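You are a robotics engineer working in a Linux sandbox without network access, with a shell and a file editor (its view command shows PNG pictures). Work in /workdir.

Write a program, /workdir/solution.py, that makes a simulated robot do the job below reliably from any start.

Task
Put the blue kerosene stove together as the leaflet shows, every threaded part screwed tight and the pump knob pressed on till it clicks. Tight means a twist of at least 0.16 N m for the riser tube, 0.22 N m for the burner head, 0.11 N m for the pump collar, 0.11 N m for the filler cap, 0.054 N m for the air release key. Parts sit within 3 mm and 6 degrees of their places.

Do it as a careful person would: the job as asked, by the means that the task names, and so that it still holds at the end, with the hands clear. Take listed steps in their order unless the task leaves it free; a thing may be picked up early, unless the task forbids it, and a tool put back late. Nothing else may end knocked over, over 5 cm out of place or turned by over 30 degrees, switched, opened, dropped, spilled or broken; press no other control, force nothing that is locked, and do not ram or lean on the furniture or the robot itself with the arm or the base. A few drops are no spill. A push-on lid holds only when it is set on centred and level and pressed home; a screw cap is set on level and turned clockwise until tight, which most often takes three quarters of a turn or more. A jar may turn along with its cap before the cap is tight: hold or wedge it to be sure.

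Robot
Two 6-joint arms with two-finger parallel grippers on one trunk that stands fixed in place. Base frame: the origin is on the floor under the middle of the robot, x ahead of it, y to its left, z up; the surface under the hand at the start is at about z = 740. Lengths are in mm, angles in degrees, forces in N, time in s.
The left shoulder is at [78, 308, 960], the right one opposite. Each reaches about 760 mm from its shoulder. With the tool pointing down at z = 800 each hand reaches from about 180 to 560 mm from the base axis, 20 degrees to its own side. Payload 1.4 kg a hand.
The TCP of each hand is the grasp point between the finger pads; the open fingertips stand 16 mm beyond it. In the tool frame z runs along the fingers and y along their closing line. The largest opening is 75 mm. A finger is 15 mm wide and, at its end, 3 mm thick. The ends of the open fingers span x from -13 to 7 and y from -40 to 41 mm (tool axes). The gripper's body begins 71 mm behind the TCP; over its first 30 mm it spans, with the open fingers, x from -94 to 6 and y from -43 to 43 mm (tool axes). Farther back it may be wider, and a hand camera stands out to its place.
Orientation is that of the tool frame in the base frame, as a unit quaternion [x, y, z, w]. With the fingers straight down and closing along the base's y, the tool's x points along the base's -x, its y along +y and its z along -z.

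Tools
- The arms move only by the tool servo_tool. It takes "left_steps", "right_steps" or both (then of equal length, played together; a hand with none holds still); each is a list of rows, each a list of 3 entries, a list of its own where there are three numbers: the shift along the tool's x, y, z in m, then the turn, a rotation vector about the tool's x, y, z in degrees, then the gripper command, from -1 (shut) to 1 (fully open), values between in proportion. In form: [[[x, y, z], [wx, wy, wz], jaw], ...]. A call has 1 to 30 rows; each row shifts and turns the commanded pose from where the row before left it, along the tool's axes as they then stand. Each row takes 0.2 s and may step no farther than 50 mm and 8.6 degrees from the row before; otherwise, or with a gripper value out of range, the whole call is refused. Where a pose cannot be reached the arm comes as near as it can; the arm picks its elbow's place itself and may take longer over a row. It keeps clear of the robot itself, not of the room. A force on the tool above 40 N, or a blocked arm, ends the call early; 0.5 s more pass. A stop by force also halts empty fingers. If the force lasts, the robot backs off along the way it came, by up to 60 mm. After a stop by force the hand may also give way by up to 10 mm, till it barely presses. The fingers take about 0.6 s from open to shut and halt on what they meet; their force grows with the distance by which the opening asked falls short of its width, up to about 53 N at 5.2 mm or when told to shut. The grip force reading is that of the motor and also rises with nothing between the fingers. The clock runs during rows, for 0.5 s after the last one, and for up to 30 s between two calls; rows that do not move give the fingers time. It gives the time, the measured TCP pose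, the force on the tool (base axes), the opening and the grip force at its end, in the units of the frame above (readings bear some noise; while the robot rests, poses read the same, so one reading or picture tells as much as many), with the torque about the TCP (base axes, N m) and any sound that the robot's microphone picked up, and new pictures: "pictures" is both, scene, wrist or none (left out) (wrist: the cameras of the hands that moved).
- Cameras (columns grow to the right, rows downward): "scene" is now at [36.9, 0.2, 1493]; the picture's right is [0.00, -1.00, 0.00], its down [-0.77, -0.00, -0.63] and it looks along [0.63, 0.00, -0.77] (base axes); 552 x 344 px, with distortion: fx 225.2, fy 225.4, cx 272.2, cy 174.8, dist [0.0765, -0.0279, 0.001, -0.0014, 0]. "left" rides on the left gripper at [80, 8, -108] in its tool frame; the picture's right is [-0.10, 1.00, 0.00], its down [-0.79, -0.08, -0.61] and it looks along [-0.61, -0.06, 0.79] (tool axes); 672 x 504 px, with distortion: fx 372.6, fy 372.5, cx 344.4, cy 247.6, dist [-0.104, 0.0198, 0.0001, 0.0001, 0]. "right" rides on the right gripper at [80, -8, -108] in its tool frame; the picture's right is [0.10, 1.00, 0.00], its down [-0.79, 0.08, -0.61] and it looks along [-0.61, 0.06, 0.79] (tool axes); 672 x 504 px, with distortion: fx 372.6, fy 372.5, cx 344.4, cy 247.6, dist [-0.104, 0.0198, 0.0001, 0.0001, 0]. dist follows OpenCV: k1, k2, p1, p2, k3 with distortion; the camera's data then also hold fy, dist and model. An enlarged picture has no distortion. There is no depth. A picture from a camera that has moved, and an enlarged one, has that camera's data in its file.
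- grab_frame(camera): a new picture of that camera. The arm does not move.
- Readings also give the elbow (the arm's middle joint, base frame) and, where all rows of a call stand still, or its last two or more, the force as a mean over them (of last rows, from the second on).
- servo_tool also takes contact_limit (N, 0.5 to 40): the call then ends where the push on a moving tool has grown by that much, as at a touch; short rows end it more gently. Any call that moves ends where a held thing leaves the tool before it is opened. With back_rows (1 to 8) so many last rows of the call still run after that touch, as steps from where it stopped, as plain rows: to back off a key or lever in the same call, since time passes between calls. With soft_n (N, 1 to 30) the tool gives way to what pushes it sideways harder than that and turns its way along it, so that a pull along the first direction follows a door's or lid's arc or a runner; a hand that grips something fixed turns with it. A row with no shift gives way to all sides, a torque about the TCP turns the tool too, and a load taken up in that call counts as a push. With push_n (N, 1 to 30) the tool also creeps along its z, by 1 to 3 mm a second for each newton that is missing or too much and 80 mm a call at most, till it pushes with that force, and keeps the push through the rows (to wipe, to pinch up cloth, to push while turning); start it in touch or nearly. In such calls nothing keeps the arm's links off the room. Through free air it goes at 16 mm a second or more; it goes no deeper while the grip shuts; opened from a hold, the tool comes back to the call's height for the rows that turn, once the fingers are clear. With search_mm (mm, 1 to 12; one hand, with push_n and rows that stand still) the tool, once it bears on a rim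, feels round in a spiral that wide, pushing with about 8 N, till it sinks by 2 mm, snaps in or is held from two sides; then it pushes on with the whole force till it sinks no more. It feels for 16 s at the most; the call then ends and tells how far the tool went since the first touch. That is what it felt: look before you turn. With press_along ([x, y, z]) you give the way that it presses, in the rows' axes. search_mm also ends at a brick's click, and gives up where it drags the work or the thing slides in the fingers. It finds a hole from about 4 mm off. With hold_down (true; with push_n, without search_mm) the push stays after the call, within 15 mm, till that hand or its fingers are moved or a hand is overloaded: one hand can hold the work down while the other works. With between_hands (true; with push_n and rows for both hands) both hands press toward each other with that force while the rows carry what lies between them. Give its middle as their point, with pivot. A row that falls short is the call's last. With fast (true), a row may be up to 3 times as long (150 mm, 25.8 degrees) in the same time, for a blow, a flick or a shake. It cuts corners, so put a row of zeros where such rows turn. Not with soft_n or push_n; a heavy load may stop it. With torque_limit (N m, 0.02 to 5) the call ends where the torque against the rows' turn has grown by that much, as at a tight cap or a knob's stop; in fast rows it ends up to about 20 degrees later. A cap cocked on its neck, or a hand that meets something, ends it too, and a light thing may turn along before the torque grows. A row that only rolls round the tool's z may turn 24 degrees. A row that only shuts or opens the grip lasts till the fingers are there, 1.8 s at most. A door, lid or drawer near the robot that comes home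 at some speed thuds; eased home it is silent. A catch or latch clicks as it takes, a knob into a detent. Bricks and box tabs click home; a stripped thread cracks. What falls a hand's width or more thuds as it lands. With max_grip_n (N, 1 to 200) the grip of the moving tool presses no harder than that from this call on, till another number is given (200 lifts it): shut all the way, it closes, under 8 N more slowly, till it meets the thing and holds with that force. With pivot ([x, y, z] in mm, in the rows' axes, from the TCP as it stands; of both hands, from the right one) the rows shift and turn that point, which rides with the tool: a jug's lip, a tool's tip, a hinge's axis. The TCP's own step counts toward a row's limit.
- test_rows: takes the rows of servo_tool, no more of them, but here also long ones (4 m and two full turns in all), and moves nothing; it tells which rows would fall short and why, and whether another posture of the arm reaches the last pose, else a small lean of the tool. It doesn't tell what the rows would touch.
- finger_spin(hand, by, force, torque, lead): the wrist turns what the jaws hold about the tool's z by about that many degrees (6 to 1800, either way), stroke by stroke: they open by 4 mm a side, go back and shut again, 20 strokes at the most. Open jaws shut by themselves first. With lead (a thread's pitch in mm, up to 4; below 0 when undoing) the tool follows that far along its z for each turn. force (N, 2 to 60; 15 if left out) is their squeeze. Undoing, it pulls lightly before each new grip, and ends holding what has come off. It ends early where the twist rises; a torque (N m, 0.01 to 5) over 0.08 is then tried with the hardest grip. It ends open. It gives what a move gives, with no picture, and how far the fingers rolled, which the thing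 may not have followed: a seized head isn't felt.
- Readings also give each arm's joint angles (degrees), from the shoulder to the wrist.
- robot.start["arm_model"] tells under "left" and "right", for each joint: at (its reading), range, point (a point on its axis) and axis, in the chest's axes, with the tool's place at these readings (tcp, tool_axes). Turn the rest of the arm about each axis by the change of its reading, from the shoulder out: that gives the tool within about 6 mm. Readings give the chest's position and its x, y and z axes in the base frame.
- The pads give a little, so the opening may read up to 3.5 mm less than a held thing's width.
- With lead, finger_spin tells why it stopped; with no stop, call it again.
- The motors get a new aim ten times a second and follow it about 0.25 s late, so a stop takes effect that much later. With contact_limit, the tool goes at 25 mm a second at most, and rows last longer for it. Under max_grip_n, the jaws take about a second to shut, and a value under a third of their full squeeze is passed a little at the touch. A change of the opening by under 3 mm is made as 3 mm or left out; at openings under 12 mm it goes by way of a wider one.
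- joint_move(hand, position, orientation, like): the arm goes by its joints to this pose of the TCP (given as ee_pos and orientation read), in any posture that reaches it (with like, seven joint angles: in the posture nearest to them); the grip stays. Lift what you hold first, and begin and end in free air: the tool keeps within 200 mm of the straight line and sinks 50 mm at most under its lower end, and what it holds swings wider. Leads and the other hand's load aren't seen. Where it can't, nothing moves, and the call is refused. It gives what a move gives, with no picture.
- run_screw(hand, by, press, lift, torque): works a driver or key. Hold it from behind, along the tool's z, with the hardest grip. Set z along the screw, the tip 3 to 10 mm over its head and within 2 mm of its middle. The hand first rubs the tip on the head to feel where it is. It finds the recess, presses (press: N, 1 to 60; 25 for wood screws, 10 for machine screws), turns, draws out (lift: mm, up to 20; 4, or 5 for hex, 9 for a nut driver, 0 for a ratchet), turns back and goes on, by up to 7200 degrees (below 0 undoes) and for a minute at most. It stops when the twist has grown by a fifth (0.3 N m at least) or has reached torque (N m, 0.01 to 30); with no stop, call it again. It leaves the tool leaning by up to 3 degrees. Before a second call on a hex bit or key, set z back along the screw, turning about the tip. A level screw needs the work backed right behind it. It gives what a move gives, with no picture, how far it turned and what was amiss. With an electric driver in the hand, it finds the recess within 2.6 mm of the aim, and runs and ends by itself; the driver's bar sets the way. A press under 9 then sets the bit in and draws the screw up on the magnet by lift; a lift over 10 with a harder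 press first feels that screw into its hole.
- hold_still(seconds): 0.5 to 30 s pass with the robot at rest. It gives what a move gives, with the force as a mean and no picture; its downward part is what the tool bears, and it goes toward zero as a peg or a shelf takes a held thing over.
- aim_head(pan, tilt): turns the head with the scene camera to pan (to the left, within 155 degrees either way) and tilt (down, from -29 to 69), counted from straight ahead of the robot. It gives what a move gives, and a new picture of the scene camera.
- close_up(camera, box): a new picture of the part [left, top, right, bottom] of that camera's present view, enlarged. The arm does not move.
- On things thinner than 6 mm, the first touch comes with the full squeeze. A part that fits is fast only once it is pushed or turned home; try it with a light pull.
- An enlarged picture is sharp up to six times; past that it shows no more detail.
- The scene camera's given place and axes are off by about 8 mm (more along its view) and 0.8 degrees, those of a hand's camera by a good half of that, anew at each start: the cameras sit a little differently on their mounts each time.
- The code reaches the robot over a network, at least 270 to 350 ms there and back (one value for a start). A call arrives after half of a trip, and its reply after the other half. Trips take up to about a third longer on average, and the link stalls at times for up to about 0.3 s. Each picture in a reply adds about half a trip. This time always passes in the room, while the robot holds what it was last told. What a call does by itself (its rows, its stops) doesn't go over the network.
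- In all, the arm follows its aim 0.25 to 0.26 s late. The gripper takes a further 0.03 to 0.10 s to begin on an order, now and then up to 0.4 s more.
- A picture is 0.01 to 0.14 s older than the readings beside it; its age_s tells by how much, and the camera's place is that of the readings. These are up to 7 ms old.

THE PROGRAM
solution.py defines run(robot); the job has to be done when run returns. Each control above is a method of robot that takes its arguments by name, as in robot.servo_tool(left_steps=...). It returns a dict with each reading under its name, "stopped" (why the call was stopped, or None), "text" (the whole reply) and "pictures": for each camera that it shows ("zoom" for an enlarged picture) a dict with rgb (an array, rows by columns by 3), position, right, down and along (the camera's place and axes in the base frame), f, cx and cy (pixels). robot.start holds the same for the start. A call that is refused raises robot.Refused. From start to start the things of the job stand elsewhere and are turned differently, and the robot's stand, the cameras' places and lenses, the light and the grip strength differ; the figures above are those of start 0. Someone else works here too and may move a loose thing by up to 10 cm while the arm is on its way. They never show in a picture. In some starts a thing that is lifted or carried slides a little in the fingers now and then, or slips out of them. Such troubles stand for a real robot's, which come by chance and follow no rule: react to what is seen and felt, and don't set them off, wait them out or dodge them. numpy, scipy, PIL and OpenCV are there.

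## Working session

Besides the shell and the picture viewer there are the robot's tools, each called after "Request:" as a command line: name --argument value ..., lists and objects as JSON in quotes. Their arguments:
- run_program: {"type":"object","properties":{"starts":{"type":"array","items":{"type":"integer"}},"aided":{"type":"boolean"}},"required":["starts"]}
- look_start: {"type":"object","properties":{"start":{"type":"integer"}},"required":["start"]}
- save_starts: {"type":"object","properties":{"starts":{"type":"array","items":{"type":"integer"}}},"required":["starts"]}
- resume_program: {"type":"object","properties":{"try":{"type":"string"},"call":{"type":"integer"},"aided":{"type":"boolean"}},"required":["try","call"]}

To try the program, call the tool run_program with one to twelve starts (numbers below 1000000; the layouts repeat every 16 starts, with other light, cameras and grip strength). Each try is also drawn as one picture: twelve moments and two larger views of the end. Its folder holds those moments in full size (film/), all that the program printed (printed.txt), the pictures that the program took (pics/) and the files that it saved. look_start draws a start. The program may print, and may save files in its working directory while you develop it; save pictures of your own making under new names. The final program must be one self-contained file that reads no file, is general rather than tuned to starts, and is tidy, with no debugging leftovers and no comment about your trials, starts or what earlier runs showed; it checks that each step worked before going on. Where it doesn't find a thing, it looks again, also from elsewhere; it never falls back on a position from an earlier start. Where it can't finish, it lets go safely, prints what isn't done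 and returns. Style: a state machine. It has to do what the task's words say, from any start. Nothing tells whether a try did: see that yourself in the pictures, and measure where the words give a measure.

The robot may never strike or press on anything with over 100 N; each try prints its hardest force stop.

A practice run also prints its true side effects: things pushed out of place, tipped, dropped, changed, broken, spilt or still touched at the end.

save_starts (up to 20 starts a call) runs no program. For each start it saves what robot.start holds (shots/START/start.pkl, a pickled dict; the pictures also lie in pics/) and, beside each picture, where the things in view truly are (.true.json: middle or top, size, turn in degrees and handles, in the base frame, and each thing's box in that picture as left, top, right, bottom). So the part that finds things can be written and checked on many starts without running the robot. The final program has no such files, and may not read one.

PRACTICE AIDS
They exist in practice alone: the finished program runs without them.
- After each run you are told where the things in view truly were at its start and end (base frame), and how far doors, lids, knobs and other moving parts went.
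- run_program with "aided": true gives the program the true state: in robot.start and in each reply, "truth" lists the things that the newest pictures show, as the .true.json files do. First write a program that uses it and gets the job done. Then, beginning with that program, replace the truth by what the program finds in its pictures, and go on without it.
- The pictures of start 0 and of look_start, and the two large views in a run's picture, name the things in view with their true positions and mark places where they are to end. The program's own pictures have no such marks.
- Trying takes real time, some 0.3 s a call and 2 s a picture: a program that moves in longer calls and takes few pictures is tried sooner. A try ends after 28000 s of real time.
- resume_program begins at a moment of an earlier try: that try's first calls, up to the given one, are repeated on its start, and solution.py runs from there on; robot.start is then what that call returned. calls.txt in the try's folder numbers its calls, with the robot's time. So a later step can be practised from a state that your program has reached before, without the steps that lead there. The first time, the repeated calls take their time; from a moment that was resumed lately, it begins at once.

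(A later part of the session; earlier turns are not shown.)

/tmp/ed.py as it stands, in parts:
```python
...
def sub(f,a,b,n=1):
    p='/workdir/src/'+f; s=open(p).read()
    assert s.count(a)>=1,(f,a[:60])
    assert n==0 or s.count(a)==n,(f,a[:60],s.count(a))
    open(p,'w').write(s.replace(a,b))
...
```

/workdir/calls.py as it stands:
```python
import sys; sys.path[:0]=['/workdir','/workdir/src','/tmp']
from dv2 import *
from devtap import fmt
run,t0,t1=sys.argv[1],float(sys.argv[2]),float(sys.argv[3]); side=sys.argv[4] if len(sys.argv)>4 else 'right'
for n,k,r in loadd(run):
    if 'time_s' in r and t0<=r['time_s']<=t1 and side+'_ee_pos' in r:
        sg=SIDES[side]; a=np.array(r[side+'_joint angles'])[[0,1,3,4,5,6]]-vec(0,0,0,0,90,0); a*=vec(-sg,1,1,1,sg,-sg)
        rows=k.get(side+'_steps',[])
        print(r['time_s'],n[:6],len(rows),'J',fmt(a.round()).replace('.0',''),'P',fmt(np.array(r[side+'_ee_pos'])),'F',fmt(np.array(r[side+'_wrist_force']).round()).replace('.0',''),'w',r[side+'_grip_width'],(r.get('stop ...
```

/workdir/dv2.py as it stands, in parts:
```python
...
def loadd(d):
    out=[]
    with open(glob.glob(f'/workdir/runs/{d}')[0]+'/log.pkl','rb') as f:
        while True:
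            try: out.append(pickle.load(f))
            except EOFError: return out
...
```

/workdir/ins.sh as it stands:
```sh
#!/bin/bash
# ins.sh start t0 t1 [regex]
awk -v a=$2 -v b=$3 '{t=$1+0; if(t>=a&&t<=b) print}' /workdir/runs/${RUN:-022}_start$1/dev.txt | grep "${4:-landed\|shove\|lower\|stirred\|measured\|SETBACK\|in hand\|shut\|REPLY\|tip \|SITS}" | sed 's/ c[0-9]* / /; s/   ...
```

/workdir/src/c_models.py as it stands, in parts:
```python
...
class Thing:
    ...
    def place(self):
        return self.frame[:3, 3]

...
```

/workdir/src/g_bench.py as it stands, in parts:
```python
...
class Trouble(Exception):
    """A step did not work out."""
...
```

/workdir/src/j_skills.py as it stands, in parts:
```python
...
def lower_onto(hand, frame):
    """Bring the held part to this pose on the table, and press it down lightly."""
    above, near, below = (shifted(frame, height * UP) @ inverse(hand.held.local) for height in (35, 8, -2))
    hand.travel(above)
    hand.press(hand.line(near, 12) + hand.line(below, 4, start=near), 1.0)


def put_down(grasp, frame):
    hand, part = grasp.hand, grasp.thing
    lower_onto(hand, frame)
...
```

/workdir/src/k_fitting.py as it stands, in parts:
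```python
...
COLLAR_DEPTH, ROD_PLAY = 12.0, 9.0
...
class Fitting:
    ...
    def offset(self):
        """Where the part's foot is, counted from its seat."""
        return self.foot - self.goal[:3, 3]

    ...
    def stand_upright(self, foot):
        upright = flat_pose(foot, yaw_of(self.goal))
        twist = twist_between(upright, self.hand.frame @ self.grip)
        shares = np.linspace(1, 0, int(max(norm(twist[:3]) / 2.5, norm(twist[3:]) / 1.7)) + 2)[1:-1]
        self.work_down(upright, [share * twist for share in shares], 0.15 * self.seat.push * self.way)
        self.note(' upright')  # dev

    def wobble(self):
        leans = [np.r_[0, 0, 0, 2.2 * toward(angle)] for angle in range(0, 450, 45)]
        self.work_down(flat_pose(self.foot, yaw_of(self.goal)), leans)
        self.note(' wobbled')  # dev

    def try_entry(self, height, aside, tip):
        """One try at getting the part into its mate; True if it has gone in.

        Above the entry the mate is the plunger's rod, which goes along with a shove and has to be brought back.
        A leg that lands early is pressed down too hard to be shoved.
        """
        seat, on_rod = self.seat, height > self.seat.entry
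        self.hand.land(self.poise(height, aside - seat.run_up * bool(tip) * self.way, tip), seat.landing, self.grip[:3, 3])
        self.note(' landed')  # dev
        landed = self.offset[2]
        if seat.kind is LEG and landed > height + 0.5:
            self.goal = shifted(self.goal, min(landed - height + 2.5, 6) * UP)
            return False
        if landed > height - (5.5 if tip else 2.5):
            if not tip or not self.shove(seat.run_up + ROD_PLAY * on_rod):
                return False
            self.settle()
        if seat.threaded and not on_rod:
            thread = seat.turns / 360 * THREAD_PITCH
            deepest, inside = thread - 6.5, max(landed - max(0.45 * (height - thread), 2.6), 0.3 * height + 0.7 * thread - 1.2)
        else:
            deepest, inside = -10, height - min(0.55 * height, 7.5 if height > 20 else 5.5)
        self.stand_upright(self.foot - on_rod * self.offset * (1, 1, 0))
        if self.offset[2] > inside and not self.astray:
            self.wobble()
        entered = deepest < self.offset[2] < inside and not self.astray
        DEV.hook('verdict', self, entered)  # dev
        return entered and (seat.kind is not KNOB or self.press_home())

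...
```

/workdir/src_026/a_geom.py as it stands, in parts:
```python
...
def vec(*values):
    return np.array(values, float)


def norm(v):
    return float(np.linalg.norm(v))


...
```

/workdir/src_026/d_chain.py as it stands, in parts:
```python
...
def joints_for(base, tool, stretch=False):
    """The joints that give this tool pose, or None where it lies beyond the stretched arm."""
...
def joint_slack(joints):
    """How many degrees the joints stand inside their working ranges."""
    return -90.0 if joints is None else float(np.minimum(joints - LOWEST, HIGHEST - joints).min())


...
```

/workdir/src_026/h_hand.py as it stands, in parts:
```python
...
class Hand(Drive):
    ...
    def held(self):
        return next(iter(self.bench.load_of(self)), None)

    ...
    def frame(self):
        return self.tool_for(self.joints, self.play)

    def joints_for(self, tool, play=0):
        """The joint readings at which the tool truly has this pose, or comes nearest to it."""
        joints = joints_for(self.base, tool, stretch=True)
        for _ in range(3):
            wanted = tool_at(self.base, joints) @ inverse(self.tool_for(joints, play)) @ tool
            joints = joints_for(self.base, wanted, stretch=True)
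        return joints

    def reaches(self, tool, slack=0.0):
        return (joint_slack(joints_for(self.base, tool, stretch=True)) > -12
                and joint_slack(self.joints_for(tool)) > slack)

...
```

```bash
cd /workdir && RUN=027 W=170 ./ins.sh 531 1205 1320 | head -70
```

```text
1214s p103 shut 4.8 [.00 1.2 .19] (T [-224.2 113.5] 10 110 -29 0)
1216s p103 tip 8 0 [-.58 .82 0] [-54.7 28.1 77.9 33.9 -.68 2.4] (-30 30)
1221s p105 in hand [-4.4 -.16 1.7 -.05 -.70 .32] 1 .54 76
1221s p105 measured [-23.3 -21.8 87.7] 9.5 4.8 (T [178.5 1.2] 145 246 -76 9)
1239s p105 landed [1.2 -2.7 60.2] 7.9 4.8 (T [162.9 28.1] 121 223 -74 8)
1241s p105 shove .48 1 .67 -.71 (T [162.8 27.1] 120 222 -74 8)
1243s p105 shove .96 1.5 .45 -.83 (T [161.8 27.1] 120 222 -74 8)
1245s p105 shove 1.5 2 .64 -1.2 (T [161.8 27.1] 120 222 -74 8)
1247s p105 shove 2.1 2.5 .69 -1.3 (T [161.8 27.1] 120 222 -74 8)
1249s p105 shove 2.8 3 .58 -1.4 (T [161.8 27.1] 120 222 -74 8)
1271s p105 landed [.55 -3.7 59.7] 7.9 4.8 (T [163.9 28.0] 121 222 -74 9)
1273s p105 shove .48 .20 .27 -.04 (T [163.9 28.0] 121 222 -74 9)
1274s p105 shove .96 .44 .31 -.43 (T [163.9 28.0] 121 222 -74 9)
1276s p105 shove 1.5 .49 1.1 -.49 (T [163.9 28.0] 121 222 -74 8)
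1278s p105 shove 2.1 .98 .45 -.72 (T [163.9 28.0] 121 222 -74 8)
1280s p105 shove 2.8 1.4 .73 -.72 (T [163.8 27.0] 121 222 -74 8)
1305s p105 landed [2.9 -1.9 62.5] 8.1 4.8 (T [162 29.1] 124 225 -74 9)
1307s p105 shove .48 2.2 .14 -2.5 (T [160.9 28.2] 121 223 -74 8)
1320s p107 in hand [-5.9 -.20 1.2 -.06 -1.1 .42] .97 .52 76
1320s p107 measured [-13.3 -8.5 83.3] 8.4 4.8 (T [166 10.9] 141 243 -74 9)
```

```bash
cd /workdir && cat ins.sh; show(){ awk -v a=$2 -v b=$3 '{t=$1+0} t>=a&&t<=b' runs/$1/dev.txt | cut -d' ' -f1,3- | cut -c1-170; }; show 027_start531 1216 1350; echo; show 027_start529 460 570
```

```text
#!/bin/bash
# ins.sh start t0 t1 [regex]
awk -v a=$2 -v b=$3 '{t=$1+0; if(t>=a&&t<=b) print}' /workdir/runs/${RUN:-022}_start$1/dev.txt | grep "${4:-landed\|shove\|lower\|stirred\|measured\|SETBACK\|in hand\|shut\|REPLY\|tip \|SITS}" | sed 's/ c[0-9]* / /; s/  */ /g; s/\.0 / /g; s/ \.00/ 0/g; s/-\.00/0/g' | cut -c1-${W:-130}
1216s p103 STATE insert
1216s p103 tip 8 0 [-.58 .82 .00] [-54.7 28.1 77.9 33.9 -.68 2.4] (-30 30)
1221s p105 in hand [-4.4 -.16 1.7 -.05 -.70 .32] 1.0 .54 76
1221s p105 sight tank 5 [3.0 .57 -.94 .23 -.65 -.00] .97 265
1221s p105 measured [-23.3 -21.8 87.7] 9.5 4.8 (T [178.5 1.2] 145.0 246.0 -76.0 9)
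1221s p105 try 0
1227s p105   wrist [.09 .36] 13.2
1229s p105   wrist [-.10 .30] 13.1
1232s p105   wrist [-.13 .18] 13.5
1234s p105   wrist [-.02 -.06] 13.4
1237s p105   land .90 -.21
1238s p105   land .98 .24
1239s p105   land .05 .26
1239s p105  landed [1.2 -2.7 60.2] 7.9 4.8 (T [162.9 28.1] 121.0 223.0 -74.0 8)
1241s p105   shove .48 1.0 .67 -.71 (T [162.8 27.1] 120.0 222.0 -74.0 8)
1243s p105   shove .96 1.5 .45 -.83 (T [161.8 27.1] 120.0 222.0 -74.0 8)
1245s p105   shove 1.5 2.0 .64 -1.2 (T [161.8 27.1] 120.0 222.0 -74.0 8)
1247s p105   shove 2.1 2.5 .69 -1.3 (T [161.8 27.1] 120.0 222.0 -74.0 8)
1249s p105   shove 2.8 3.0 .58 -1.4 (T [161.8 27.1] 120.0 222.0 -74.0 8)
1251s p105  settled [-1.3 -1.5 59.3] 7.4 4.8 (T [161.8 26.1] 120.0 222.0 -74.0 8)
1254s p105  upright [-3.2 .23 59.7] .69 4.8 (T [163.8 27.0] 120.0 221.0 -75.0 1)
1258s p105  wobbled [-6.4 4.3 60.0] .39 4.8 (T [160.7 24.2] 122.0 222.0 -75.0 0)
1258s p105  VERDICT pump plunger False truly False
1258s p105 try 1
1263s p105   wrist [.23 -.01] 10.1
1265s p105   wrist [.12 -.05] 10.0
1268s p105   land .61 -.56
1269s p105   land 1.6 .15
1271s p105   land .31 .29
1271s p105  landed [.55 -3.7 59.7] 7.9 4.8 (T [163.9 28.0] 121.0 222.0 -74.0 9)
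1273s p105   shove .48 .20 .27 -.04 (T [163.9 28.0] 121.0 222.0 -74.0 9)
1274s p105   shove .96 .44 .31 -.43 (T [163.9 28.0] 121.0 222.0 -74.0 9)
1276s p105   shove 1.5 .49 1.1 -.49 (T [163.9 28.0] 121.0 222.0 -74.0 8)
1278s p105   shove 2.1 .98 .45 -.72 (T [163.9 28.0] 121.0 222.0 -74.0 8)
1280s p105   shove 2.8 1.4 .73 -.72 (T [163.8 27.0] 121.0 222.0 -74.0 8)
1283s p105  settled [-.29 -3.6 59.6] 7.7 4.8 (T [162.8 27.1] 120.0 222.0 -74.0 8)
1285s p105  upright [-3.9 .81 60.3] .22 4.8 (T [163.8 27.0] 121.0 221.0 -75.0 1)
1289s p105  wobbled [-8.8 7.0 59.5] .66 4.8 (T [158.6 22.3] 122.0 222.0 -75.0 0)
1289s p105  VERDICT pump plunger False truly False
1289s p105 try 2
1294s p105   wrist [-.02 .41] 9.0
1296s p105   wrist [-.35 -.09] 8.6
1298s p105   wrist [.42 -.17] 10.1
1301s p105   wrist [.40 -.05] 9.9
1304s p105   land 1.6 -.07
1305s p105   land .07 -.04
1305s p105  landed [2.9 -1.9 62.5] 8.1 4.8 (T [162.0 29.1] 124.0 225.0 -74.0 9)
1307s p105   shove .48 2.2 .14 -2.5 (T [160.9 28.2] 121.0 223.0 -74.0 8)
1309s p105  settled [1.2 -.58 60.1] 7.5 4.8 (T [160.9 28.2] 121.0 223.0 -74.0 8)
1312s p105  upright [-2.9 1.5 60.3] .36 4.8 (T [162.9 28.1] 121.0 221.0 -75.0 1)
1316s p105  wobbled [-7.2 8.7 59.6] .85 4.8 (T [156.6 23.4] 122.0 222.0 -75.0 0)
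1316s p105  VERDICT pump plunger False truly False
1320s p107 in hand [-5.9 -.20 1.2 -.06 -1.1 .42] .97 .52 76
1320s p107 sight tank 5 [-1.3 .64 -1.8 .80 -.50 .05] .95 331
1320s p107 measured [-13.3 -8.5 83.3] 8.4 4.8 (T [166.0 10.9] 141.0 243.0 -74.0 9)
1320s p107 try 3
1326s p107   wrist [-.14 .30] 19.7
1328s p107   wrist [-.04 .03] 20.1
1331s p107   land .83 -.05
1332s p107   land .09 -.01
1332s p107  landed [1.4 -3.3 62.4] 7.5 4.8 (T [163.7 25.0] 121.0 222.0 -73.0 8)
1334s p107   shove .48 1.0 -.05 -.45 (T [162.7 25.1] 120.0 222.0 -73.0 8)
1336s p107   shove .96 1.2 .04 -.55 (T [162.7 25.1] 120.0 222.0 -73.0 8)
1338s p107   shove 1.5 4.5 .26 -1.9 (T [160.6 23.2] 119.0 221.0 -73.0 7)
1340s p107   shove 2.1 5.0 .01 -2.2 (T [160.6 23.2] 119.0 220.0 -73.0 7)
1342s p107  settled [-1.0 .15 60.6] 6.6 4.8 (T [160.6 23.2] 119.0 220.0 -73.0 7)
1344s p107  upright [-2.3 4.3 63.9] .66 4.8 (T [159.7 25.2] 122.0 222.0 -74.0 1)
1348s p107  wobbled [-4.5 8.0 62.6] .64 4.8 (T [155.7 24.5] 122.0 222.0 -74.0 0)
1348s p107  VERDICT pump plunger False truly False
1348s p107 try 4

461s p38 STATE check
461s p40 sight tank 5 [-.43 .67 1.5 -.20 -.10 -.18] .94 906
461s p40 SITS priming cup 2 [-.11 .03 -.03 .10 .48 4.0] .85 196 (T [.12 -.24] 75.0 88.0 7.0 0)
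461s p40 STATE tick_off
461s p40 STATE fetch
461s p40 ===== burner head 151MB
466s p41 adopt ((r head 0 .96 5) (collar 0 .90 6) (er cap 0 .97 5) (er cap 0 .98 7))
466s p41 sight burner head 6.0 [.38 .67 -.41 -.03 -.05 .03] 1.0 78
466s p41 before right burner head 0 4.1 [4.1 -2.1 .00 .00 .00 -.00]
472s p41 place_at ([-.78 -1.9 -1.4] [.90 -.44 .91])
474s p41 shut 49.5 [.64 .04 .96] (T [308.7 25.3] .00 46.0 -35.0 0)
476s p41 STATE insert
476s p41 tip 10 0 [-.62 -.79 .00] [52.6 35.9 80.7 48.6 .53 4.5] (-120 90)
480s p43 in hand [1.2 -.15 -2.3 .25 .58 .03] .96 .63 227
480s p43 sight tank 5 [1.1 .09 .74 .04 -.10 -.16] .92 624
480s p43 measured [-9.1 -4.0 22.8] 8.4 49.5 (T [6.3 -11.7] 96.0 152.0 12.0 9)
480s p43 try 0
485s p43   wrist [-.24 -.04] 8.9
487s p43   wrist [-.16 -.02] 8.7
490s p43   land .04 -.02
490s p43  landed [-3.7 -3.9 8.4] 9.5 49.5 (T [6.8 -4.7] 80.0 138.0 13.0 10)
492s p43   shove 1.0 .47 .04 -.18 (T [6.8 -4.7] 80.0 138.0 13.0 10)
494s p43   shove 2.0 .93 .05 -.10 (T [6.8 -4.7] 80.0 138.0 13.0 10)
496s p43   shove 3.1 7.3 -.44 -.65 (T [2.0 -1.4] 80.0 137.0 13.0 10)
497s p43   shove 4.4 13.8 -.71 -2.2 (T [.18 -.44] 83.0 129.0 13.0 0)
497s p43 try 1
501s p43   wrist [-.32 .44] 9.0
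503s p43   wrist [-.19 .39] 8.9
505s p43   wrist [.21 .15] 9.0
507s p43   wrist [.22 .16] 9.0
510s p43   land .14 -.22
510s p43  landed [-3.0 -1.4 9.7] 10.2 49.5 (T [6.9 -6.8] 87.0 134.0 13.0 2)
512s p43   shove 1.0 .34 .09 -.14 (T [6.9 -6.8] 87.0 134.0 13.0 2)
514s p43   shove 2.0 .85 -.35 -.14 (T [6.9 -6.8] 87.0 134.0 13.0 2)
516s p43   shove 3.1 13.1 -.23 -.60 (T [-1.8 .67] 86.0 133.0 13.0 1)
516s p43 try 2
519s p43   wrist [-.01 -.51] 8.6
521s p43   wrist [-.03 -.40] 8.6
523s p43   wrist [-.03 -.29] 8.6
525s p43   wrist [-.04 .01] 8.6
528s p43   land .06 -.11
528s p43  landed [-2.5 -2.6 9.5] 10.0 49.5 (T [8.9 -6.9] 86.0 135.0 13.0 2)
530s p43   shove 1.0 .30 -.32 -.09 (T [8.9 -6.9] 86.0 135.0 13.0 2)
532s p43   shove 2.0 .50 -.58 -.11 (T [7.9 -6.8] 86.0 135.0 13.0 2)
533s p43   shove 3.1 12.7 -1.1 -.93 (T [-.71 1.6] 86.0 132.0 13.0 0)
537s p45 in hand [.83 .40 5.9 -.24 .70 -.02] .83 .32 212
537s p45 in hand [6.6 -.29 1.8 .32 8.4 -.12] .67 .32 210
537s p45 in hand [5.0 -.02 -1.4 -.40 4.8 .06] .74 .35 234
537s p45 in hand [3.7 -.02 -.54 -.31 2.9 .01] .71 .30 230
537s p45 in hand [.73 .43 6.0 -.25 .62 -.01] .83 .32 215
537s p45 in hand [1.3 .40 5.4 -.43 .91 -.03] .76 .31 210
537s p45 in hand [-3.4 -.91 6.8 -.29 1.2 .44] .58 .27 192
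537s p45 sight tank 5 [-.64 1.3 .02 -.10 .17 -.48] .93 652
537s p45 measured [1.1 -.47 17.5] 9.8 49.5 (T [7.0 -3.8] 102.0 151.0 13.0 3)
537s p45 try 3
542s p45   wrist [-.07 .91] 12.0
544s p45   wrist [-.01 .79] 12.1
546s p45   wrist [-.02 .17] 12.1
549s p45   land .93 .77
550s p45   land .09 .81
550s p45  landed [-4.4 -5.4 2.1] 8.6 49.5 (T [11.7 -10.1] 85.0 135.0 13.0 4)
552s p45  upright [-5.6 -5.0 -3.9] 1.3 49.5 (T [8.9 -6.9] 77.0 136.0 14.0 12)
552s p45  VERDICT burner head False truly False
552s p45 try 4
558s p45   wrist [-.30 .44] 10.3
560s p45   wrist [-.14 .21] 10.4
562s p45   wrist [.08 .05] 10.5
564s p45   land .99 .70
566s p45   land .84 1.1
567s p45   land .05 1.1
567s p45  landed [-7.3 -4.7 .41] 8.8 49.5 (T [10.5 -13.0] 83.0 134.0 13.0 5)
569s p45  upright [-9.7 -4.3 -3.5] 1.7 49.5 (T [8.6 -10.9] 77.0 137.0 13.0 13)
569s p45  VERDICT burner head False truly False
569s p45 try 5
```

```bash
cd /workdir && show(){ awk -v a=$2 -v b=$3 '{t=$1+0} t>=a&&t<=b' runs/$1/dev.txt | cut -d' ' -f1,3- | cut -c1-230; }; show 027_start533 180 245 | grep -v -E "wrist|land " | head -40; echo; show 027_start533 1167 1490 | grep -v -E "wrist|land |shove|in hand" | head -90
```

```text
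180s p26 sight tank 5.6 [1.6 -4.2 1.2 -.01 -.14 -.28] .96 324
180s p26 adopt ()
180s p26 tank [341.4 21.1 740.0] -79.0 (T [338.8 23.8] -78.0 0) (True True True True True True True True True True True True True True)
180s p26 STATE lay_out
195s p27 twins filler cap .67 .81
195s p27 adopt ((er cap 0 .81 9))
195s p27 sight filler cap 6.0 [1.0 .13 .63 .02 -.10 -.02] .87 68
195s p27 before left filler cap 47 2.1 [.60 -8.5 .00 .00 .00 -.00]
200s p27 place_at ([-.85 .15 -3.1])
203s p27 shut 31.1 [-.37 .64 -.23] (T [-401.8 342.2] .00 24.0 21.0 0)
212s p27 REPLY servo_tool {'left hand out of reach, approached as far as the arm can': "row 25 (row 25: the arm would meet the robot's body; short by 33.0 mm and 1.0 degrees)"}
214s p27 REPLY servo_tool {'left hand out of reach, approached as far as the arm can': "row 1 (row 1: the arm would meet the robot's body; short by 24.0 mm and 1.0 degrees)"}
217s p27 REPLY servo_tool {'heard': 'thud'}
219s p27 put filler cap 0 [297.3 -247.8 740.0] (T [305.3 -120.9] -9.0 32.0 156.0 152)
219s p27 STATE resume
219s p27 STATE lay_out
230s p28 twins pump collar .94 .89
230s p28 adopt ((collar 0 .94 5) (p knob 0 .93 4))
230s p28 sight pump collar 6.0 [-.63 .51 1.3 -.20 -.17 -.08] 1.0 59
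230s p28 before right pump collar 20 40.0 [-4.5 -1.5 .00 .00 .00 .00]
239s p28 place_at ([-2.4 .86 -4.2] [-2.1 .59 -1.6] [-1.9 .15 -1.3] [-1.9 .32 -1.2])
242s p28 shut 30.8 [-.96 .18 -1.0] (T [390.1 177.0] .00 15.0 -32.0 0)

1167s p101 sight tank 5 [-.48 .20 -.41 -.02 -.31 -.19] .97 559
1167s p101 SITS pot ring 6 [-1.3 -.67 -1.6 -.26 -.42 .47] .98 1714 (T [-1.3 -.53] 152.0 172.0 -90.0 0)
1167s p101 STATE tick_off
1167s p101 STATE fetch
1167s p101 ===== filler cap 134MB
1176s p102 twins filler cap .53 .76
1176s p102 adopt ((er cap 0 .76 6))
1176s p102 sight filler cap 6.0 [.86 3.7 -.52 .01 -.03 .10] .72 58
1176s p102 before right filler cap 0 -2.8 [6.2 1.3 .00 .00 .00 .00]
1185s p102 place_at ([2.7 -.41 -1.3] [2.8 -.55 .50] [-4.4 .20 -.10] [1.5 -.00 -1.3])
1187s p102 shut 33.8 [2.4 .17 -1.5] (T [304.8 -118.8] -9.0 32.0 154.0 152)
1190s p102 STATE insert
1190s p102 tip 5 0 [-.88 -.48 .00] [29.6 20.0 104.4 51.6 -1.0 -.59] (-105 105)
1193s p104 sight tank 5 [2.5 1.6 .72 .27 -.57 -.19] .92 681
1193s p104 measured [-6.9 -.19 31.9] 5.6 33.8 (T [162.4 -38.4] 123.0 166.0 -177.0 149)
1193s p104 try 0
1208s p104  landed [-3.3 -2.3 15.0] 5.5 34.0 (T [166.1 -35.1] 107.0 150.0 -177.0 149)
1218s p104  settled [8.2 -3.7 14.9] 7.3 34.0 (T [170.6 -23.8] 107.0 150.0 -177.0 149)
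1220s p104  upright [12.8 -4.2 13.3] .82 33.8 (T [170.4 -19.7] 107.0 147.0 -180.0 152)
1220s p104  VERDICT filler cap False truly False
1220s p104 try 1
1230s p104  landed [-4.3 -1.1 14.6] 6.0 34.0 (T [165.0 -35.9] 107.0 150.0 -178.0 148)
1240s p104  settled [3.6 -1.8 14.6] 7.0 33.8 (T [167.6 -28.3] 107.0 150.0 -178.0 149)
1242s p104  upright [4.0 -1.2 14.8] .39 33.8 (T [167.8 -27.3] 109.0 148.0 179.0 153)
1246s p104  wobbled [4.6 -1.4 15.0] .59 34.0 (T [167.0 -26.1] 109.0 148.0 179.0 153)
1246s p104  VERDICT filler cap False truly False
1246s p104 try 2
1260s p104  landed [-3.5 -5.1 14.4] 5.0 34.0 (T [170.3 -35.0] 107.0 150.0 -178.0 150)
1269s p104  settled [3.2 -8.6 14.7] 5.8 34.0 (T [174.4 -29.7] 107.0 150.0 -177.0 150)
1272s p104  upright [5.2 -11.1 14.6] .75 33.8 (T [175.8 -28.0] 108.0 149.0 -179.0 153)
1272s p104  VERDICT filler cap False truly False
1275s p106 sight tank 5 [-.49 1.6 .35 .04 -.45 -.00] .91 756
1275s p106 measured [8.3 -2.2 24.1] 4.2 34.0 (T [167.2 -30.2] 120.0 163.0 -177.0 150)
1275s p106 try 3
1290s p106  landed [-9.3 -5.6 4.1] 3.7 34.0 (T [168.3 -48.9] 101.0 144.0 -176.0 150)
1292s p106  upright [-12.7 -12.7 -.99] 1.5 34.0 (T [173.6 -53.0] 97.0 140.0 -176.0 151)
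1292s p106  VERDICT filler cap False truly False
1292s p106 try 4
1307s p106  landed [-10.8 -2.0 5.0] 4.0 34.0 (T [164.0 -50.0] 101.0 146.0 -173.0 145)
1309s p106  upright [-20.2 -6.6 -2.9] 2.4 34.0 (T [167.2 -58.9] 95.0 138.0 -176.0 150)
1309s p106  VERDICT filler cap False truly False
1309s p106 try 5
1321s p106  landed [-6.1 -5.6 9.1] 4.8 34.0 (T [167.0 -45.5] 105.0 151.0 -173.0 146)
1332s p106  settled [-7.4 -1.2 6.1] 4.5 33.8 (T [162.7 -46.6] 102.0 148.0 -174.0 145)
1334s p106  upright [-13.4 -6.8 .81] 1.8 33.8 (T [168.7 -52.0] 99.0 142.0 -176.0 151)
1334s p106  VERDICT filler cap False truly False
1334s p106 try 6
1341s p106  landed [-3.8 -2.7 9.2] 4.7 33.8 (T [165.5 -43.1] 105.0 151.0 -173.0 145)
1349s p106 SETBACK Trouble('the filler cap does not go in')
1349s p106 STATE recover
1360s p106 put filler cap 0 [352.0 -301.6 740.0] (T [319.4 -64.6] -10.0 33.0 154.0 152)
1361s p106 STATE resume
1361s p106 STATE examine
1364s p107 adopt ((er cap 154 .93 9) (p knob 0 .69 3))
1364s p108 recognise filler cap 154 ((0 0 .81 .21 -35) (101 -42 .81 .23 -41) (154 18 .98 .53 33) (154 -153 .93 .21 -47)) (T [319.4 -64.6] -10.0 33.0 154.0 152)
1364s p108 STATE resume
1364s p108 STATE fetch
1364s p108 ===== filler cap 142MB
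1369s p109 adopt ((er cap 154 .96 2))
1369s p109 sight filler cap 6.0 [-.35 .44 1.7 -.01 .02 4.2] 1.0 57
1369s p109 before right filler cap -24 -17.7 [-1.7 .87 .00 -.00 .00 -2.9]
1374s p109 place_at ([-.86 .23 -1.7])
1376s p109 shut 32.1 [-.73 .59 -1.7] (T [319.4 -64.6] -10.0 33.0 154.0 152)
1387s p109 put filler cap 100 [333.4 -299.9 740.0] (T [316.3 -74.2] -9.0 41.0 -118.0 101)
1387s p109 STATE resume
1387s p109 STATE examine
1392s p110 adopt ((er cap 101 .95 1) (p knob 0 .72 2))
1392s p111 recognise filler cap 101 ((101 84 .98 .66 36) (101 -102 .75 .11 -67)) (T [316.3 -74.2] -9.0 41.0 -118.0 101)
1392s p111 STATE resume
1392s p111 STATE fetch
1392s p111 ===== filler cap 142MB
1397s p112 adopt ((er cap 101 .96 1))
1397s p112 sight filler cap 6.0 [.12 -.92 -.66 -.10 .03 .11] 1.0 72
1397s p112 before right filler cap 0 82.8 [-.79 -1.7 .00 .00 .00 .10]
1402s p112 place_at ([.82 -.25 1.4])
1404s p112 shut 32.1 [1.3 -.21 1.9] (T [315.1 -75.0] -9.0 41.0 -117.0 100)
1417s p112 put filler cap 101 [336.1 -298.9 740.0] (T [315.5 -73.0] -9.0 41.0 58.0 101)
1417s p112 STATE resume
1417s p112 STATE examine
1421s p113 adopt ((er cap 101 .98 3) (p knob 0 .67 2))
1421s p114 recognise filler cap 101 ((0 0 .85 .35 -8) (101 -102 .98 .58 40) (154 -39 .86 .30 -25) (154 138 .82 .22 -43)) (T [315.5 -73.0] -9.0 41.0 58.0 101)
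1421s p114 STATE resume
1421s p114 STATE fetch
1421s p114 ===== filler cap 142MB
1426s p115 adopt ((er cap 101 .91 2))
1426s p115 sight filler cap 6.0 [-.30 .64 .26 .12 -.03 -.62] 1.0 62
1426s p115 before right filler cap -36 57.9 [1.6 .47 .00 .00 -.00 -.63]
1430s p115 place_at ([-1.1 .46 .77])
1432s p115 shut 31.9 [-1.1 .18 .71] (T [315.7 -72.0] -9.0 41.0 58.0 100)
1445s p115 put filler cap 17 [334.5 -300.0 740.0] (T [318.0 -75.6] .00 24.0 -67.0 0)
```

```bash
cd /workdir && python3 calls.py 027_start533 200 222 left | cut -c1-150; grep -l "robot's body" runs/0[12]*/dev.txt | wc -l; grep -H "out of reach, appro" runs/02*/dev.txt | sed 's/out of reach, approached as far as the arm can//' | cut -c6-200 | head -40; cat src/d_chain.py
```

```text
200.0 servo_ 6 J [20 54 90 -8 -2 2] P [591.3 484.7 752.2] F [-8 -2 2] w 59.1   step 41 6
201.7 servo_ 4 J [20 54 90 -8 -2 2] P [591.1 484.5 746.9] F [-7 -2 3] w 59.1   step 21 6
203.2 servo_ 2 J [20 54 90 -8 -2 2] P [591.3 484.5 746.9] F [-7 -2 3] w 31.1   step 0 0
205.5 servo_ 7 J [20 45 101 -8 -3 2] P [556.8 474.1 774.3] F [7 2 -5] w 31.1   step 68 3
211.7 servo_ 30 J [-72 55 60 30 31 -38] P [302.2 -234.6 850.6] F [-0 0 1] w 31.1   step 1161 51
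212.8 joint_ 0 J [-72 55 60 30 31 -38] P [301.1 -236.7 851.9] F [-0 1 -2] w 31.1   step 0 0
214.0 servo_ 12 J [-72 55 60 30 31 -38] P [301.5 -236.5 851.6] F [0 -3 1] w 31.1   step 129 5
215.1 joint_ 0 J [-72 55 60 30 31 -38] P [300.3 -236.9 851.8] F [-1 3 -2] w 31.1   step 0 0
217.1 servo_ 3 J [-72 55 60 30 31 -38] P [299.9 -237.0 851.7] F [-0 2 -0] w 52.9  thud step 1 0
219.2 servo_ 6 J [-72 53 54 38 31 -38] P [302.1 -236.2 897.6] F [0 0 -4] w 52.9   step 69 3
6
022_start403/dev.txt:1527s c539 p71 REPLY servo_tool {'right hand ': 'row 1 (row 1: joint 4 at its end (1 is at the shoulder); short by 26.0 mm and 0.0 degrees)'}
022_start403/dev.txt:1637s c590 p75 REPLY servo_tool {'right hand ': "row 1 (row 1: the arm can't take that pose from this posture; short by 0.0 mm and 3.0 degrees)"}
022_start407/dev.txt:708s c271 p41 REPLY servo_tool {'right hand ': 'row 4 (row 4: joint 4 at its end (1 is at the shoulder); short by 7.0 mm and 2.0 degrees)'}
023_start410/dev.txt:214s c108 p30 REPLY servo_tool {'left hand ': "row 3 (row 3: the arm would meet the robot's body; short by 11.0 mm and 0.0 degrees)"}
023_start413/dev.txt:148s c77 p23 REPLY servo_tool {'left hand ': 'row 4 (row 4: joint 4 at its end (1 is at the shoulder); short by 5.0 mm and 0.0 degrees)'}
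024_start499/dev.txt:700s c304 p51 REPLY servo_tool {'right hand ': "row 1 (row 1: the arm can't take that pose from this posture; short by 0.0 mm and 4.0 degrees)"}
024_start501/dev.txt:2547s c1207 p103 REPLY servo_tool {'right hand ': "row 3 (row 3: the arm would meet the robot's body; short by 4.0 mm and 1.0 degrees)"}
024_start501/dev.txt:2550s c1209 p103 REPLY servo_tool {'right hand ': "row 1 (row 1: the arm would meet the robot's body; short by 9.0 mm and 1.0 degrees)"}
024_start501/dev.txt:2552s c1211 p103 REPLY servo_tool {'right hand ': "row 1 (row 1: the arm would meet the robot's body; short by 17.0 mm and 1.0 degrees)"}
024_start501/dev.txt:2554s c1213 p103 REPLY servo_tool {'right hand ': "row 1 (row 1: the arm would meet the robot's body; short by 13.0 mm and 1.0 degrees)"}
024_start501/dev.txt:2556s c1215 p103 REPLY servo_tool {'right hand ': "row 1 (row 1: the arm would meet the robot's body; short by 8.0 mm and 1.0 degrees)"}
024_start501/dev.txt:2558s c1217 p103 REPLY servo_tool {'right hand ': "row 1 (row 1: the arm would meet the robot's body; short by 35.0 mm and 3.0 degrees)"}
024_start501/dev.txt:2574s c1227 p105 REPLY servo_tool {'right hand ': "row 4 (row 4: the arm would meet the robot's body; short by 7.0 mm and 2.0 degrees)"}
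024_start502/dev.txt:2512s c1282 p101 REPLY servo_tool {'left hand ': 'row 2 (row 2: joint 4 at its end (1 is at the shoulder); short by 11.0 mm and 1.0 degrees)'}
024_start506/dev.txt:598s c254 p49 REPLY servo_tool {'right hand ': "row 1 (row 1: the arm can't take that pose from this posture; short by 0.0 mm and 6.0 degrees)"}
025_start513/dev.txt:701s c306 p56 REPLY servo_tool {'right hand ': "row 1 (row 1: the arm can't take that pose from this posture; short by 0.0 mm and 3.0 degrees)"}
025_start515/dev.txt:600s c250 p50 REPLY servo_tool {'right hand ': "row 1 (row 1: the arm can't take that pose from this posture; short by 0.0 mm and 4.0 degrees)"}
025_start517/dev.txt:1150s c548 p119 REPLY servo_tool {'right hand ': "row 22 (row 22: the arm would meet the robot's body; short by 16.0 mm and 0.0 degrees)"}
025_start517/dev.txt:1153s c551 p120 REPLY servo_tool {'right hand ': "row 1 (row 1: the arm would meet the robot's body; short by 10.0 mm and 1.0 degrees)"}
025_start517/dev.txt:1155s c553 p120 REPLY servo_tool {'right hand ': "row 1 (row 1: the arm would meet the robot's body; short by 10.0 mm and 1.0 degrees)"}
025_start517/dev.txt:1157s c555 p120 REPLY servo_tool {'right hand ': "row 1 (row 1: the arm would meet the robot's body; short by 30.0 mm and 2.0 degrees)"}
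025_start517/dev.txt:1160s c557 p120 REPLY servo_tool {'right hand ': "row 1 (row 1: the arm would meet the robot's body; short by 30.0 mm and 2.0 degrees)"}
025_start517/dev.txt:1162s c559 p120 REPLY servo_tool {'right hand ': "row 1 (row 1: the arm would meet the robot's body; short by 29.0 mm and 2.0 degrees)"}
025_start517/dev.txt:1164s c561 p120 REPLY servo_tool {'right hand ': "row 1 (row 1: the arm would meet the robot's body; short by 30.0 mm and 2.0 degrees)"}
025_start517/dev.txt:1174s c568 p120 REPLY servo_tool {'right hand ': "row 2 (row 2: the arm would meet the robot's body; short by 16.0 mm and 1.0 degrees)"}
025_start517/dev.txt:1177s c571 p121 REPLY servo_tool {'right hand ': "row 1 (row 1: the arm would meet the robot's body; short by 15.0 mm and 1.0 degrees)"}
025_start517/dev.txt:1179s c573 p121 REPLY servo_tool {'right hand ': "row 1 (row 1: the arm would meet the robot's body; short by 18.0 mm and 1.0 degrees)"}
025_start517/dev.txt:1181s c575 p121 REPLY servo_tool {'right hand ': "row 1 (row 1: the arm would meet the robot's body; short by 31.0 mm and 2.0 degrees)"}
025_start517/dev.txt:1183s c577 p121 REPLY servo_tool {'right hand ': "row 1 (row 1: the arm would meet the robot's body; short by 31.0 mm and 2.0 degrees)"}
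025_start517/dev.txt:1186s c579 p121 REPLY servo_tool {'right hand ': "row 1 (row 1: the arm would meet the robot's body; short by 33.0 mm and 2.0 degrees)"}
025_start517/dev.txt:1188s c581 p121 REPLY servo_tool {'right hand ': "row 1 (row 1: the arm would meet the robot's body; short by 33.0 mm and 2.0 degrees)"}
027_start527/dev.txt:715s c320 p56 REPLY servo_tool {'right hand ': "row 1 (row 1: the arm can't take that pose from this posture; short by 0.0 mm and 4.0 degrees)"}
027_start529/dev.txt:841s c398 p60 REPLY servo_tool {'right hand ': "row 1 (row 1: the arm can't take that pose from this posture; short by 0.0 mm and 4.0 degrees)"}
027_start533/dev.txt:212s c91 p27 REPLY servo_tool {'left hand ': "row 25 (row 25: the arm would meet the robot's body; short by 33.0 mm and 1.0 degrees)"}
027_start533/dev.txt:214s c93 p27 REPLY servo_tool {'left hand ': "row 1 (row 1: the arm would meet the robot's body; short by 24.0 mm and 1.0 degrees)"}
from c_search import *


# ---------------------------------------------------------------------------
# Kinematics. Joints: swivel, shoulder, elbow, wrist pitch, wrist yaw, roll
# ---------------------------------------------------------------------------

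SHOULDER, UPPER_ARM, FOREARM, WRIST, HAND = vec(20, 0, 0), vec(0, 0, 264), vec(245, 0, 60), 74.0, vec(44, 0, 166.3)
# Near its full stretch the arm strays from its readings, so the elbow is kept well bent.
LOWEST, HIGHEST = vec(-140, -80, 44, -84, -84, -114), vec(140, 112, 168, 84, 84, 114)


def link_frames(base, joints):
    """The frames at the six joints and the tool's frame."""
    swivel, shoulder, elbow, pitch, yaw, roll = joints
    frames = [flat_pose(base, swivel)]
    for offset, rotation in ((SHOULDER, turn([0, shoulder, 0])), (UPPER_ARM, turn([0, elbow - 90, 0])),
                             (FOREARM, turn([0, pitch - 90, 0])), (-UP * WRIST, turn([yaw, 0, 0])),
                             (0 * UP, TOOL_DOWN @ turn([0, 0, roll])), (HAND, None)):
        frames.append(frames[-1] @ pose(offset, rotation))
    return frames


def tool_at(base, joints):
    return link_frames(base, joints)[-1]


def joints_for(base, tool, stretch=False):
    """The joints that give this tool pose, or None where it lies beyond the stretched arm."""
    wrist = apply(tool, -HAND) - base
    swivel = heading(wrist)
    axes = turn([0, 0, -swivel]) @ tool[:3, :3] @ TOOL_DOWN
    tilt = math.atan2(axes[0, 2], axes[2, 2])
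    yaw = -math.degrees(math.asin(np.clip(axes[1, 2], -1, 1)))
    roll = -math.degrees(math.atan2(axes[1, 0], axes[1, 1]))
    out, up = math.hypot(*wrist[:2]) + WRIST * math.sin(tilt) - SHOULDER[0], wrist[2] + WRIST * math.cos(tilt)
    upper, fore = norm(UPPER_ARM), norm(FOREARM)
    cosine = (out * out + up * up - upper ** 2 - fore ** 2) / (2 * upper * fore)
    if abs(cosine) > 1 and not stretch:
        return None
    bend = math.acos(np.clip(cosine, -1, 1))
    shoulder = math.degrees(math.atan2(out, up) - math.atan2(fore * math.sin(bend), upper + fore * math.cos(bend)))
    elbow = math.degrees(bend + math.atan2(FOREARM[2], FOREARM[0]))
    return vec(swivel, shoulder, elbow, math.degrees(tilt) + 180 - shoulder - elbow, yaw, roll)


def joint_slack(joints):
    """How many degrees the joints stand inside their working ranges."""
    return -90.0 if joints is None else float(np.minimum(joints - LOWEST, HIGHEST - joints).min())


def joint_twists(base, joints, point):
    """Per joint, the motion of a point on the tool (mm per radian) and the joint's axis."""
    frames = link_frames(base, joints)
    axes = np.array([frame[:3, column] for frame, column in zip(frames, (2, 1, 1, 1, 0, 2))])
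    return np.cross(axes, point - np.array([frame[:3, 3] for frame in frames[:6]])), axes
```

```bash
cd /workdir && python3 calls.py 025_start517 1148 1158 right | cut -c1-120; python3 calls.py 024_start501 2546 2553 right | cut -c1-120;  python3 calls.py 023_start410 210 216 left | cut -c1-120; cat > j0.py <<'E'
from dv2 import *
for d in sorted(glob.glob('/workdir/runs/02[57]_start*')):
    d=d.split('/')[-1]
    try: L=loadd(d)
    except Exception: continue
    out={}
    for s,sg in (('left',1),('right',-1)):
        J=[(-sg*r[s+'_joint angles'][0]*sg,r['time_s']) for n,k,r in L if s+'_joint angles' in r]
        out[s]=min(J)
    print(d,out)
E
OMP_NUM_THREADS=1 python3 j0.py
```

```text
1150.5 servo_ 26 J [56 7 136 36 1 -108] P [241.3 -102.3 822.1] F [-0 0 2] w 59.1   step 615 217
1151.5 joint_ 0 J [56 7 136 36 1 -108] P [242.7 -100.2 822.5] F [-0 -2 -0] w 59.1   step 0 0
1153.3 servo_ 6 J [56 7 136 36 1 -108] P [242.3 -100.4 822.1] F [1 1 3] w 59.1   step 43 4
1154.3 joint_ 0 J [56 7 136 36 1 -108] P [242.3 -100.2 822.3] F [-1 -1 -2] w 59.1   step 0 0
1155.3 servo_ 9 J [56 7 136 36 1 -108] P [242.4 -100.4 821.1] F [-0 -1 2] w 59.1   step 78 5
1156.4 joint_ 0 J [56 7 136 36 1 -108] P [242.5 -100.5 821.2] F [-1 -2 -2] w 59.1   step 0 0
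1157.4 servo_ 3 J [56 8 136 35 1 -108] P [242.4 -100.5 819.8] F [-2 -1 3] w 59.1   step 75 4
2547.3 servo_ 7 J [50 14 131 35 0 -92] P [269.1 -119.2 810.6] F [-1 1 3] w 59.0   step 44 8
2548.4 joint_ 0 J [50 13 131 35 0 -92] P [269.5 -118.2 810.8] F [0 0 -0] w 59.0   step 0 0
2549.5 servo_ 8 J [50 14 131 35 0 -92] P [270.3 -117.3 810.6] F [0 1 3] w 59.0   step 61 5
2550.5 joint_ 0 J [50 13 131 35 0 -92] P [270.4 -117.2 810.8] F [-0 0 0] w 59.0   step 0 0
2551.7 servo_ 3 J [50 14 131 33 0 -92] P [272.1 -115.3 805.9] F [0 1 3] w 59.0   step 60 4
2552.8 joint_ 0 J [50 14 131 33 0 -92] P [272.5 -114.7 806.0] F [0 0 -0] w 59.0   step 0 0
210.5 servo_ 2 J [-11 14 152 -7 -3 16] P [303.7 254.0 754.7] F [-0 2 8] w 31.2 stopped in row 2 (left hand): the force o
211.6 joint_ 0 J [-11 14 152 -7 -3 16] P [303.9 254.2 754.8] F [-2 2 8] w 31.2   step 0 0
213.0 servo_ 2 J [-11 14 152 -7 -3 16] P [303.9 254.1 754.7] F [-1 0 3] w 4.7   step 0 0
214.5 servo_ 7 J [-11 8 153 -2 -4 16] P [295.1 257.5 768.8] F [4 -2 -3] w 4.7   step 73 6
215.6 joint_ 0 J [-11 8 153 -2 -3 16] P [294.9 257.5 768.7] F [-1 -1 2] w 4.7   step 0 0
025_start508 {'left': (-62.1, 1360.1), 'right': (-56.6, 492.7)}
025_start509 {'left': (-58.3, 659.9), 'right': (-59.0, 520.4)}
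025_start510 {'left': (-57.9, 771.2), 'right': (-59.9, 568.9)}
025_start511 {'left': (-57.0, 160.5), 'right': (-60.7, 555.0)}
025_start512 {'left': (-61.1, 916.0), 'right': (-59.0, 524.6)}
025_start513 {'left': (-57.7, 756.3), 'right': (-58.6, 590.2)}
025_start514 {'left': (-61.3, 701.0), 'right': (-57.0, 547.6)}
025_start515 {'left': (-57.9, 148.9), 'right': (-58.9, 500.0)}
025_start516 {'left': (-62.9, 653.8), 'right': (-57.3, 509.3)}
025_start517 {'left': (-66.0, 223.2), 'right': (-56.9, 640.5)}
025_start518 {'left': (-59.9, 727.0), 'right': (-59.2, 600.5)}
025_start519 {'left': (-57.1, 680.7), 'right': (-57.9, 550.8)}
027_start520 {'left': (-59.1, 727.0), 'right': (-66.4, 221.4)}
027_start527 {'left': (-56.7, 168.2), 'right': (-60.2, 575.3)}
027_start529 {'left': (-57.3, 868.5), 'right': (-59.3, 378.9)}
027_start531 {'left': (-58.2, 156.8), 'right': (-59.2, 532.8)}
027_start532 {'left': (-60.9, 125.2), 'right': (-57.8, 290.5)}
027_start533 {'left': (-72.1, 215.1), 'right': (-57.9, 794.5)}
027_start534 {'left': (-59.8, 818.8), 'right': (-58.3, 427.1)}
027_start535 {'left': (-57.8, 766.6), 'right': (-57.9, 356.5)}
```

```bash
cd /workdir && python3 - <<'E'
from ed import *
sub('h_hand.py','''        return (joint_slack(joints_for(self.base, tool, stretch=True)) > -12
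                and joint_slack(self.joints_for(tool)) > slack)''','''        joints = joints_for(self.base, tool, stretch=True)
        return joint_slack(joints) > -12 and self.sign * joints[0] > -INWARD_SWIVEL and joint_slack(self.joints_for(tool)) > slack''')
sub('d_chain.py','''vec(140, 112, 168, 84, 84, 114)
''','''vec(140, 112, 168, 84, 84, 114)
# Swivelled farther toward the other side, the arm meets the trunk.
INWARD_SWIVEL = 67
''')
sub('j_skills.py','''start=near), 1.0)
''','''start=near), 1.0)
    DEV.say('lowered', hand.held.place - frame[:3, 3])  # dev
    if hand.held.place[2] > frame[2, 3] + 15:
        raise Trouble(f'the {hand.held.kind.name} does not get down to the table')
''')
sub('k_fitting.py','''        self.stand_upright(self.foot - on_rod * self.offset * (1, 1, 0))
        if self.offset[2] > inside and not self.astray:
            self.wobble()
        entered = deepest < self.offset[2] < inside and not self.astray
''','''        self.stand_upright(self.foot - on_rod * self.offset * (1, 1, 0))
        if self.offset[2] > inside and not self.astray:
            self.wobble()
        entered = deepest < self.offset[2] < inside and (norm(self.offset[:2]) < ROD_PLAY + 2 if on_rod else not self.astray)
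''')
E
cat ih5.py
```

```text
import sys,re; from dv2 import *
from ih3 import cases
import time, devtap
devtap.DEV.say=lambda *a:None
D={(s,n):R for s,n,k,R in pickle.load(open('/tmp/ih_0.pkl','rb'))+pickle.load(open('/tmp/ih_1.pkl','rb'))}
class H: pass
for d in sorted(glob.glob('runs/022_*'))[int(sys.argv[1])::2]:
    d=d[5:]
    if not glob.glob(f'runs/{d}/dev.txt'): continue
    try:
      for n,w,v,T,part,oth in cases(d):
        R=D.get((d[-3:],n))
        if not R: continue
        h=H(); h.held=Thing(part.kind,np.eye(4)); h.bench=H(); h.bench.bodies=lambda x:oth[1:]; w.tool=T; w.gripper=v.gripper
        ex=inverse(T)@part.frame; t=time.process_time()
        ok=Hand.inspect(h,[w,v],ex); t=time.process_time()-t
        P=pose(apply(inverse(ex),PINCH)); tw=twist_between(ex@P,h.held.local@P)
        b=max(R.values(),key=lambda r:r[2])
        if norm((tw-b[0])[[0,2]])>0.8 or not ok: print(d[-3:],n,part.kind.name,ok,devtap.fmt(tw),devtap.fmt(b[0]),round(b[2],2),round(R[0,0][2],2),round(t,1))
    except Exception as e: print(d,repr(e))
```

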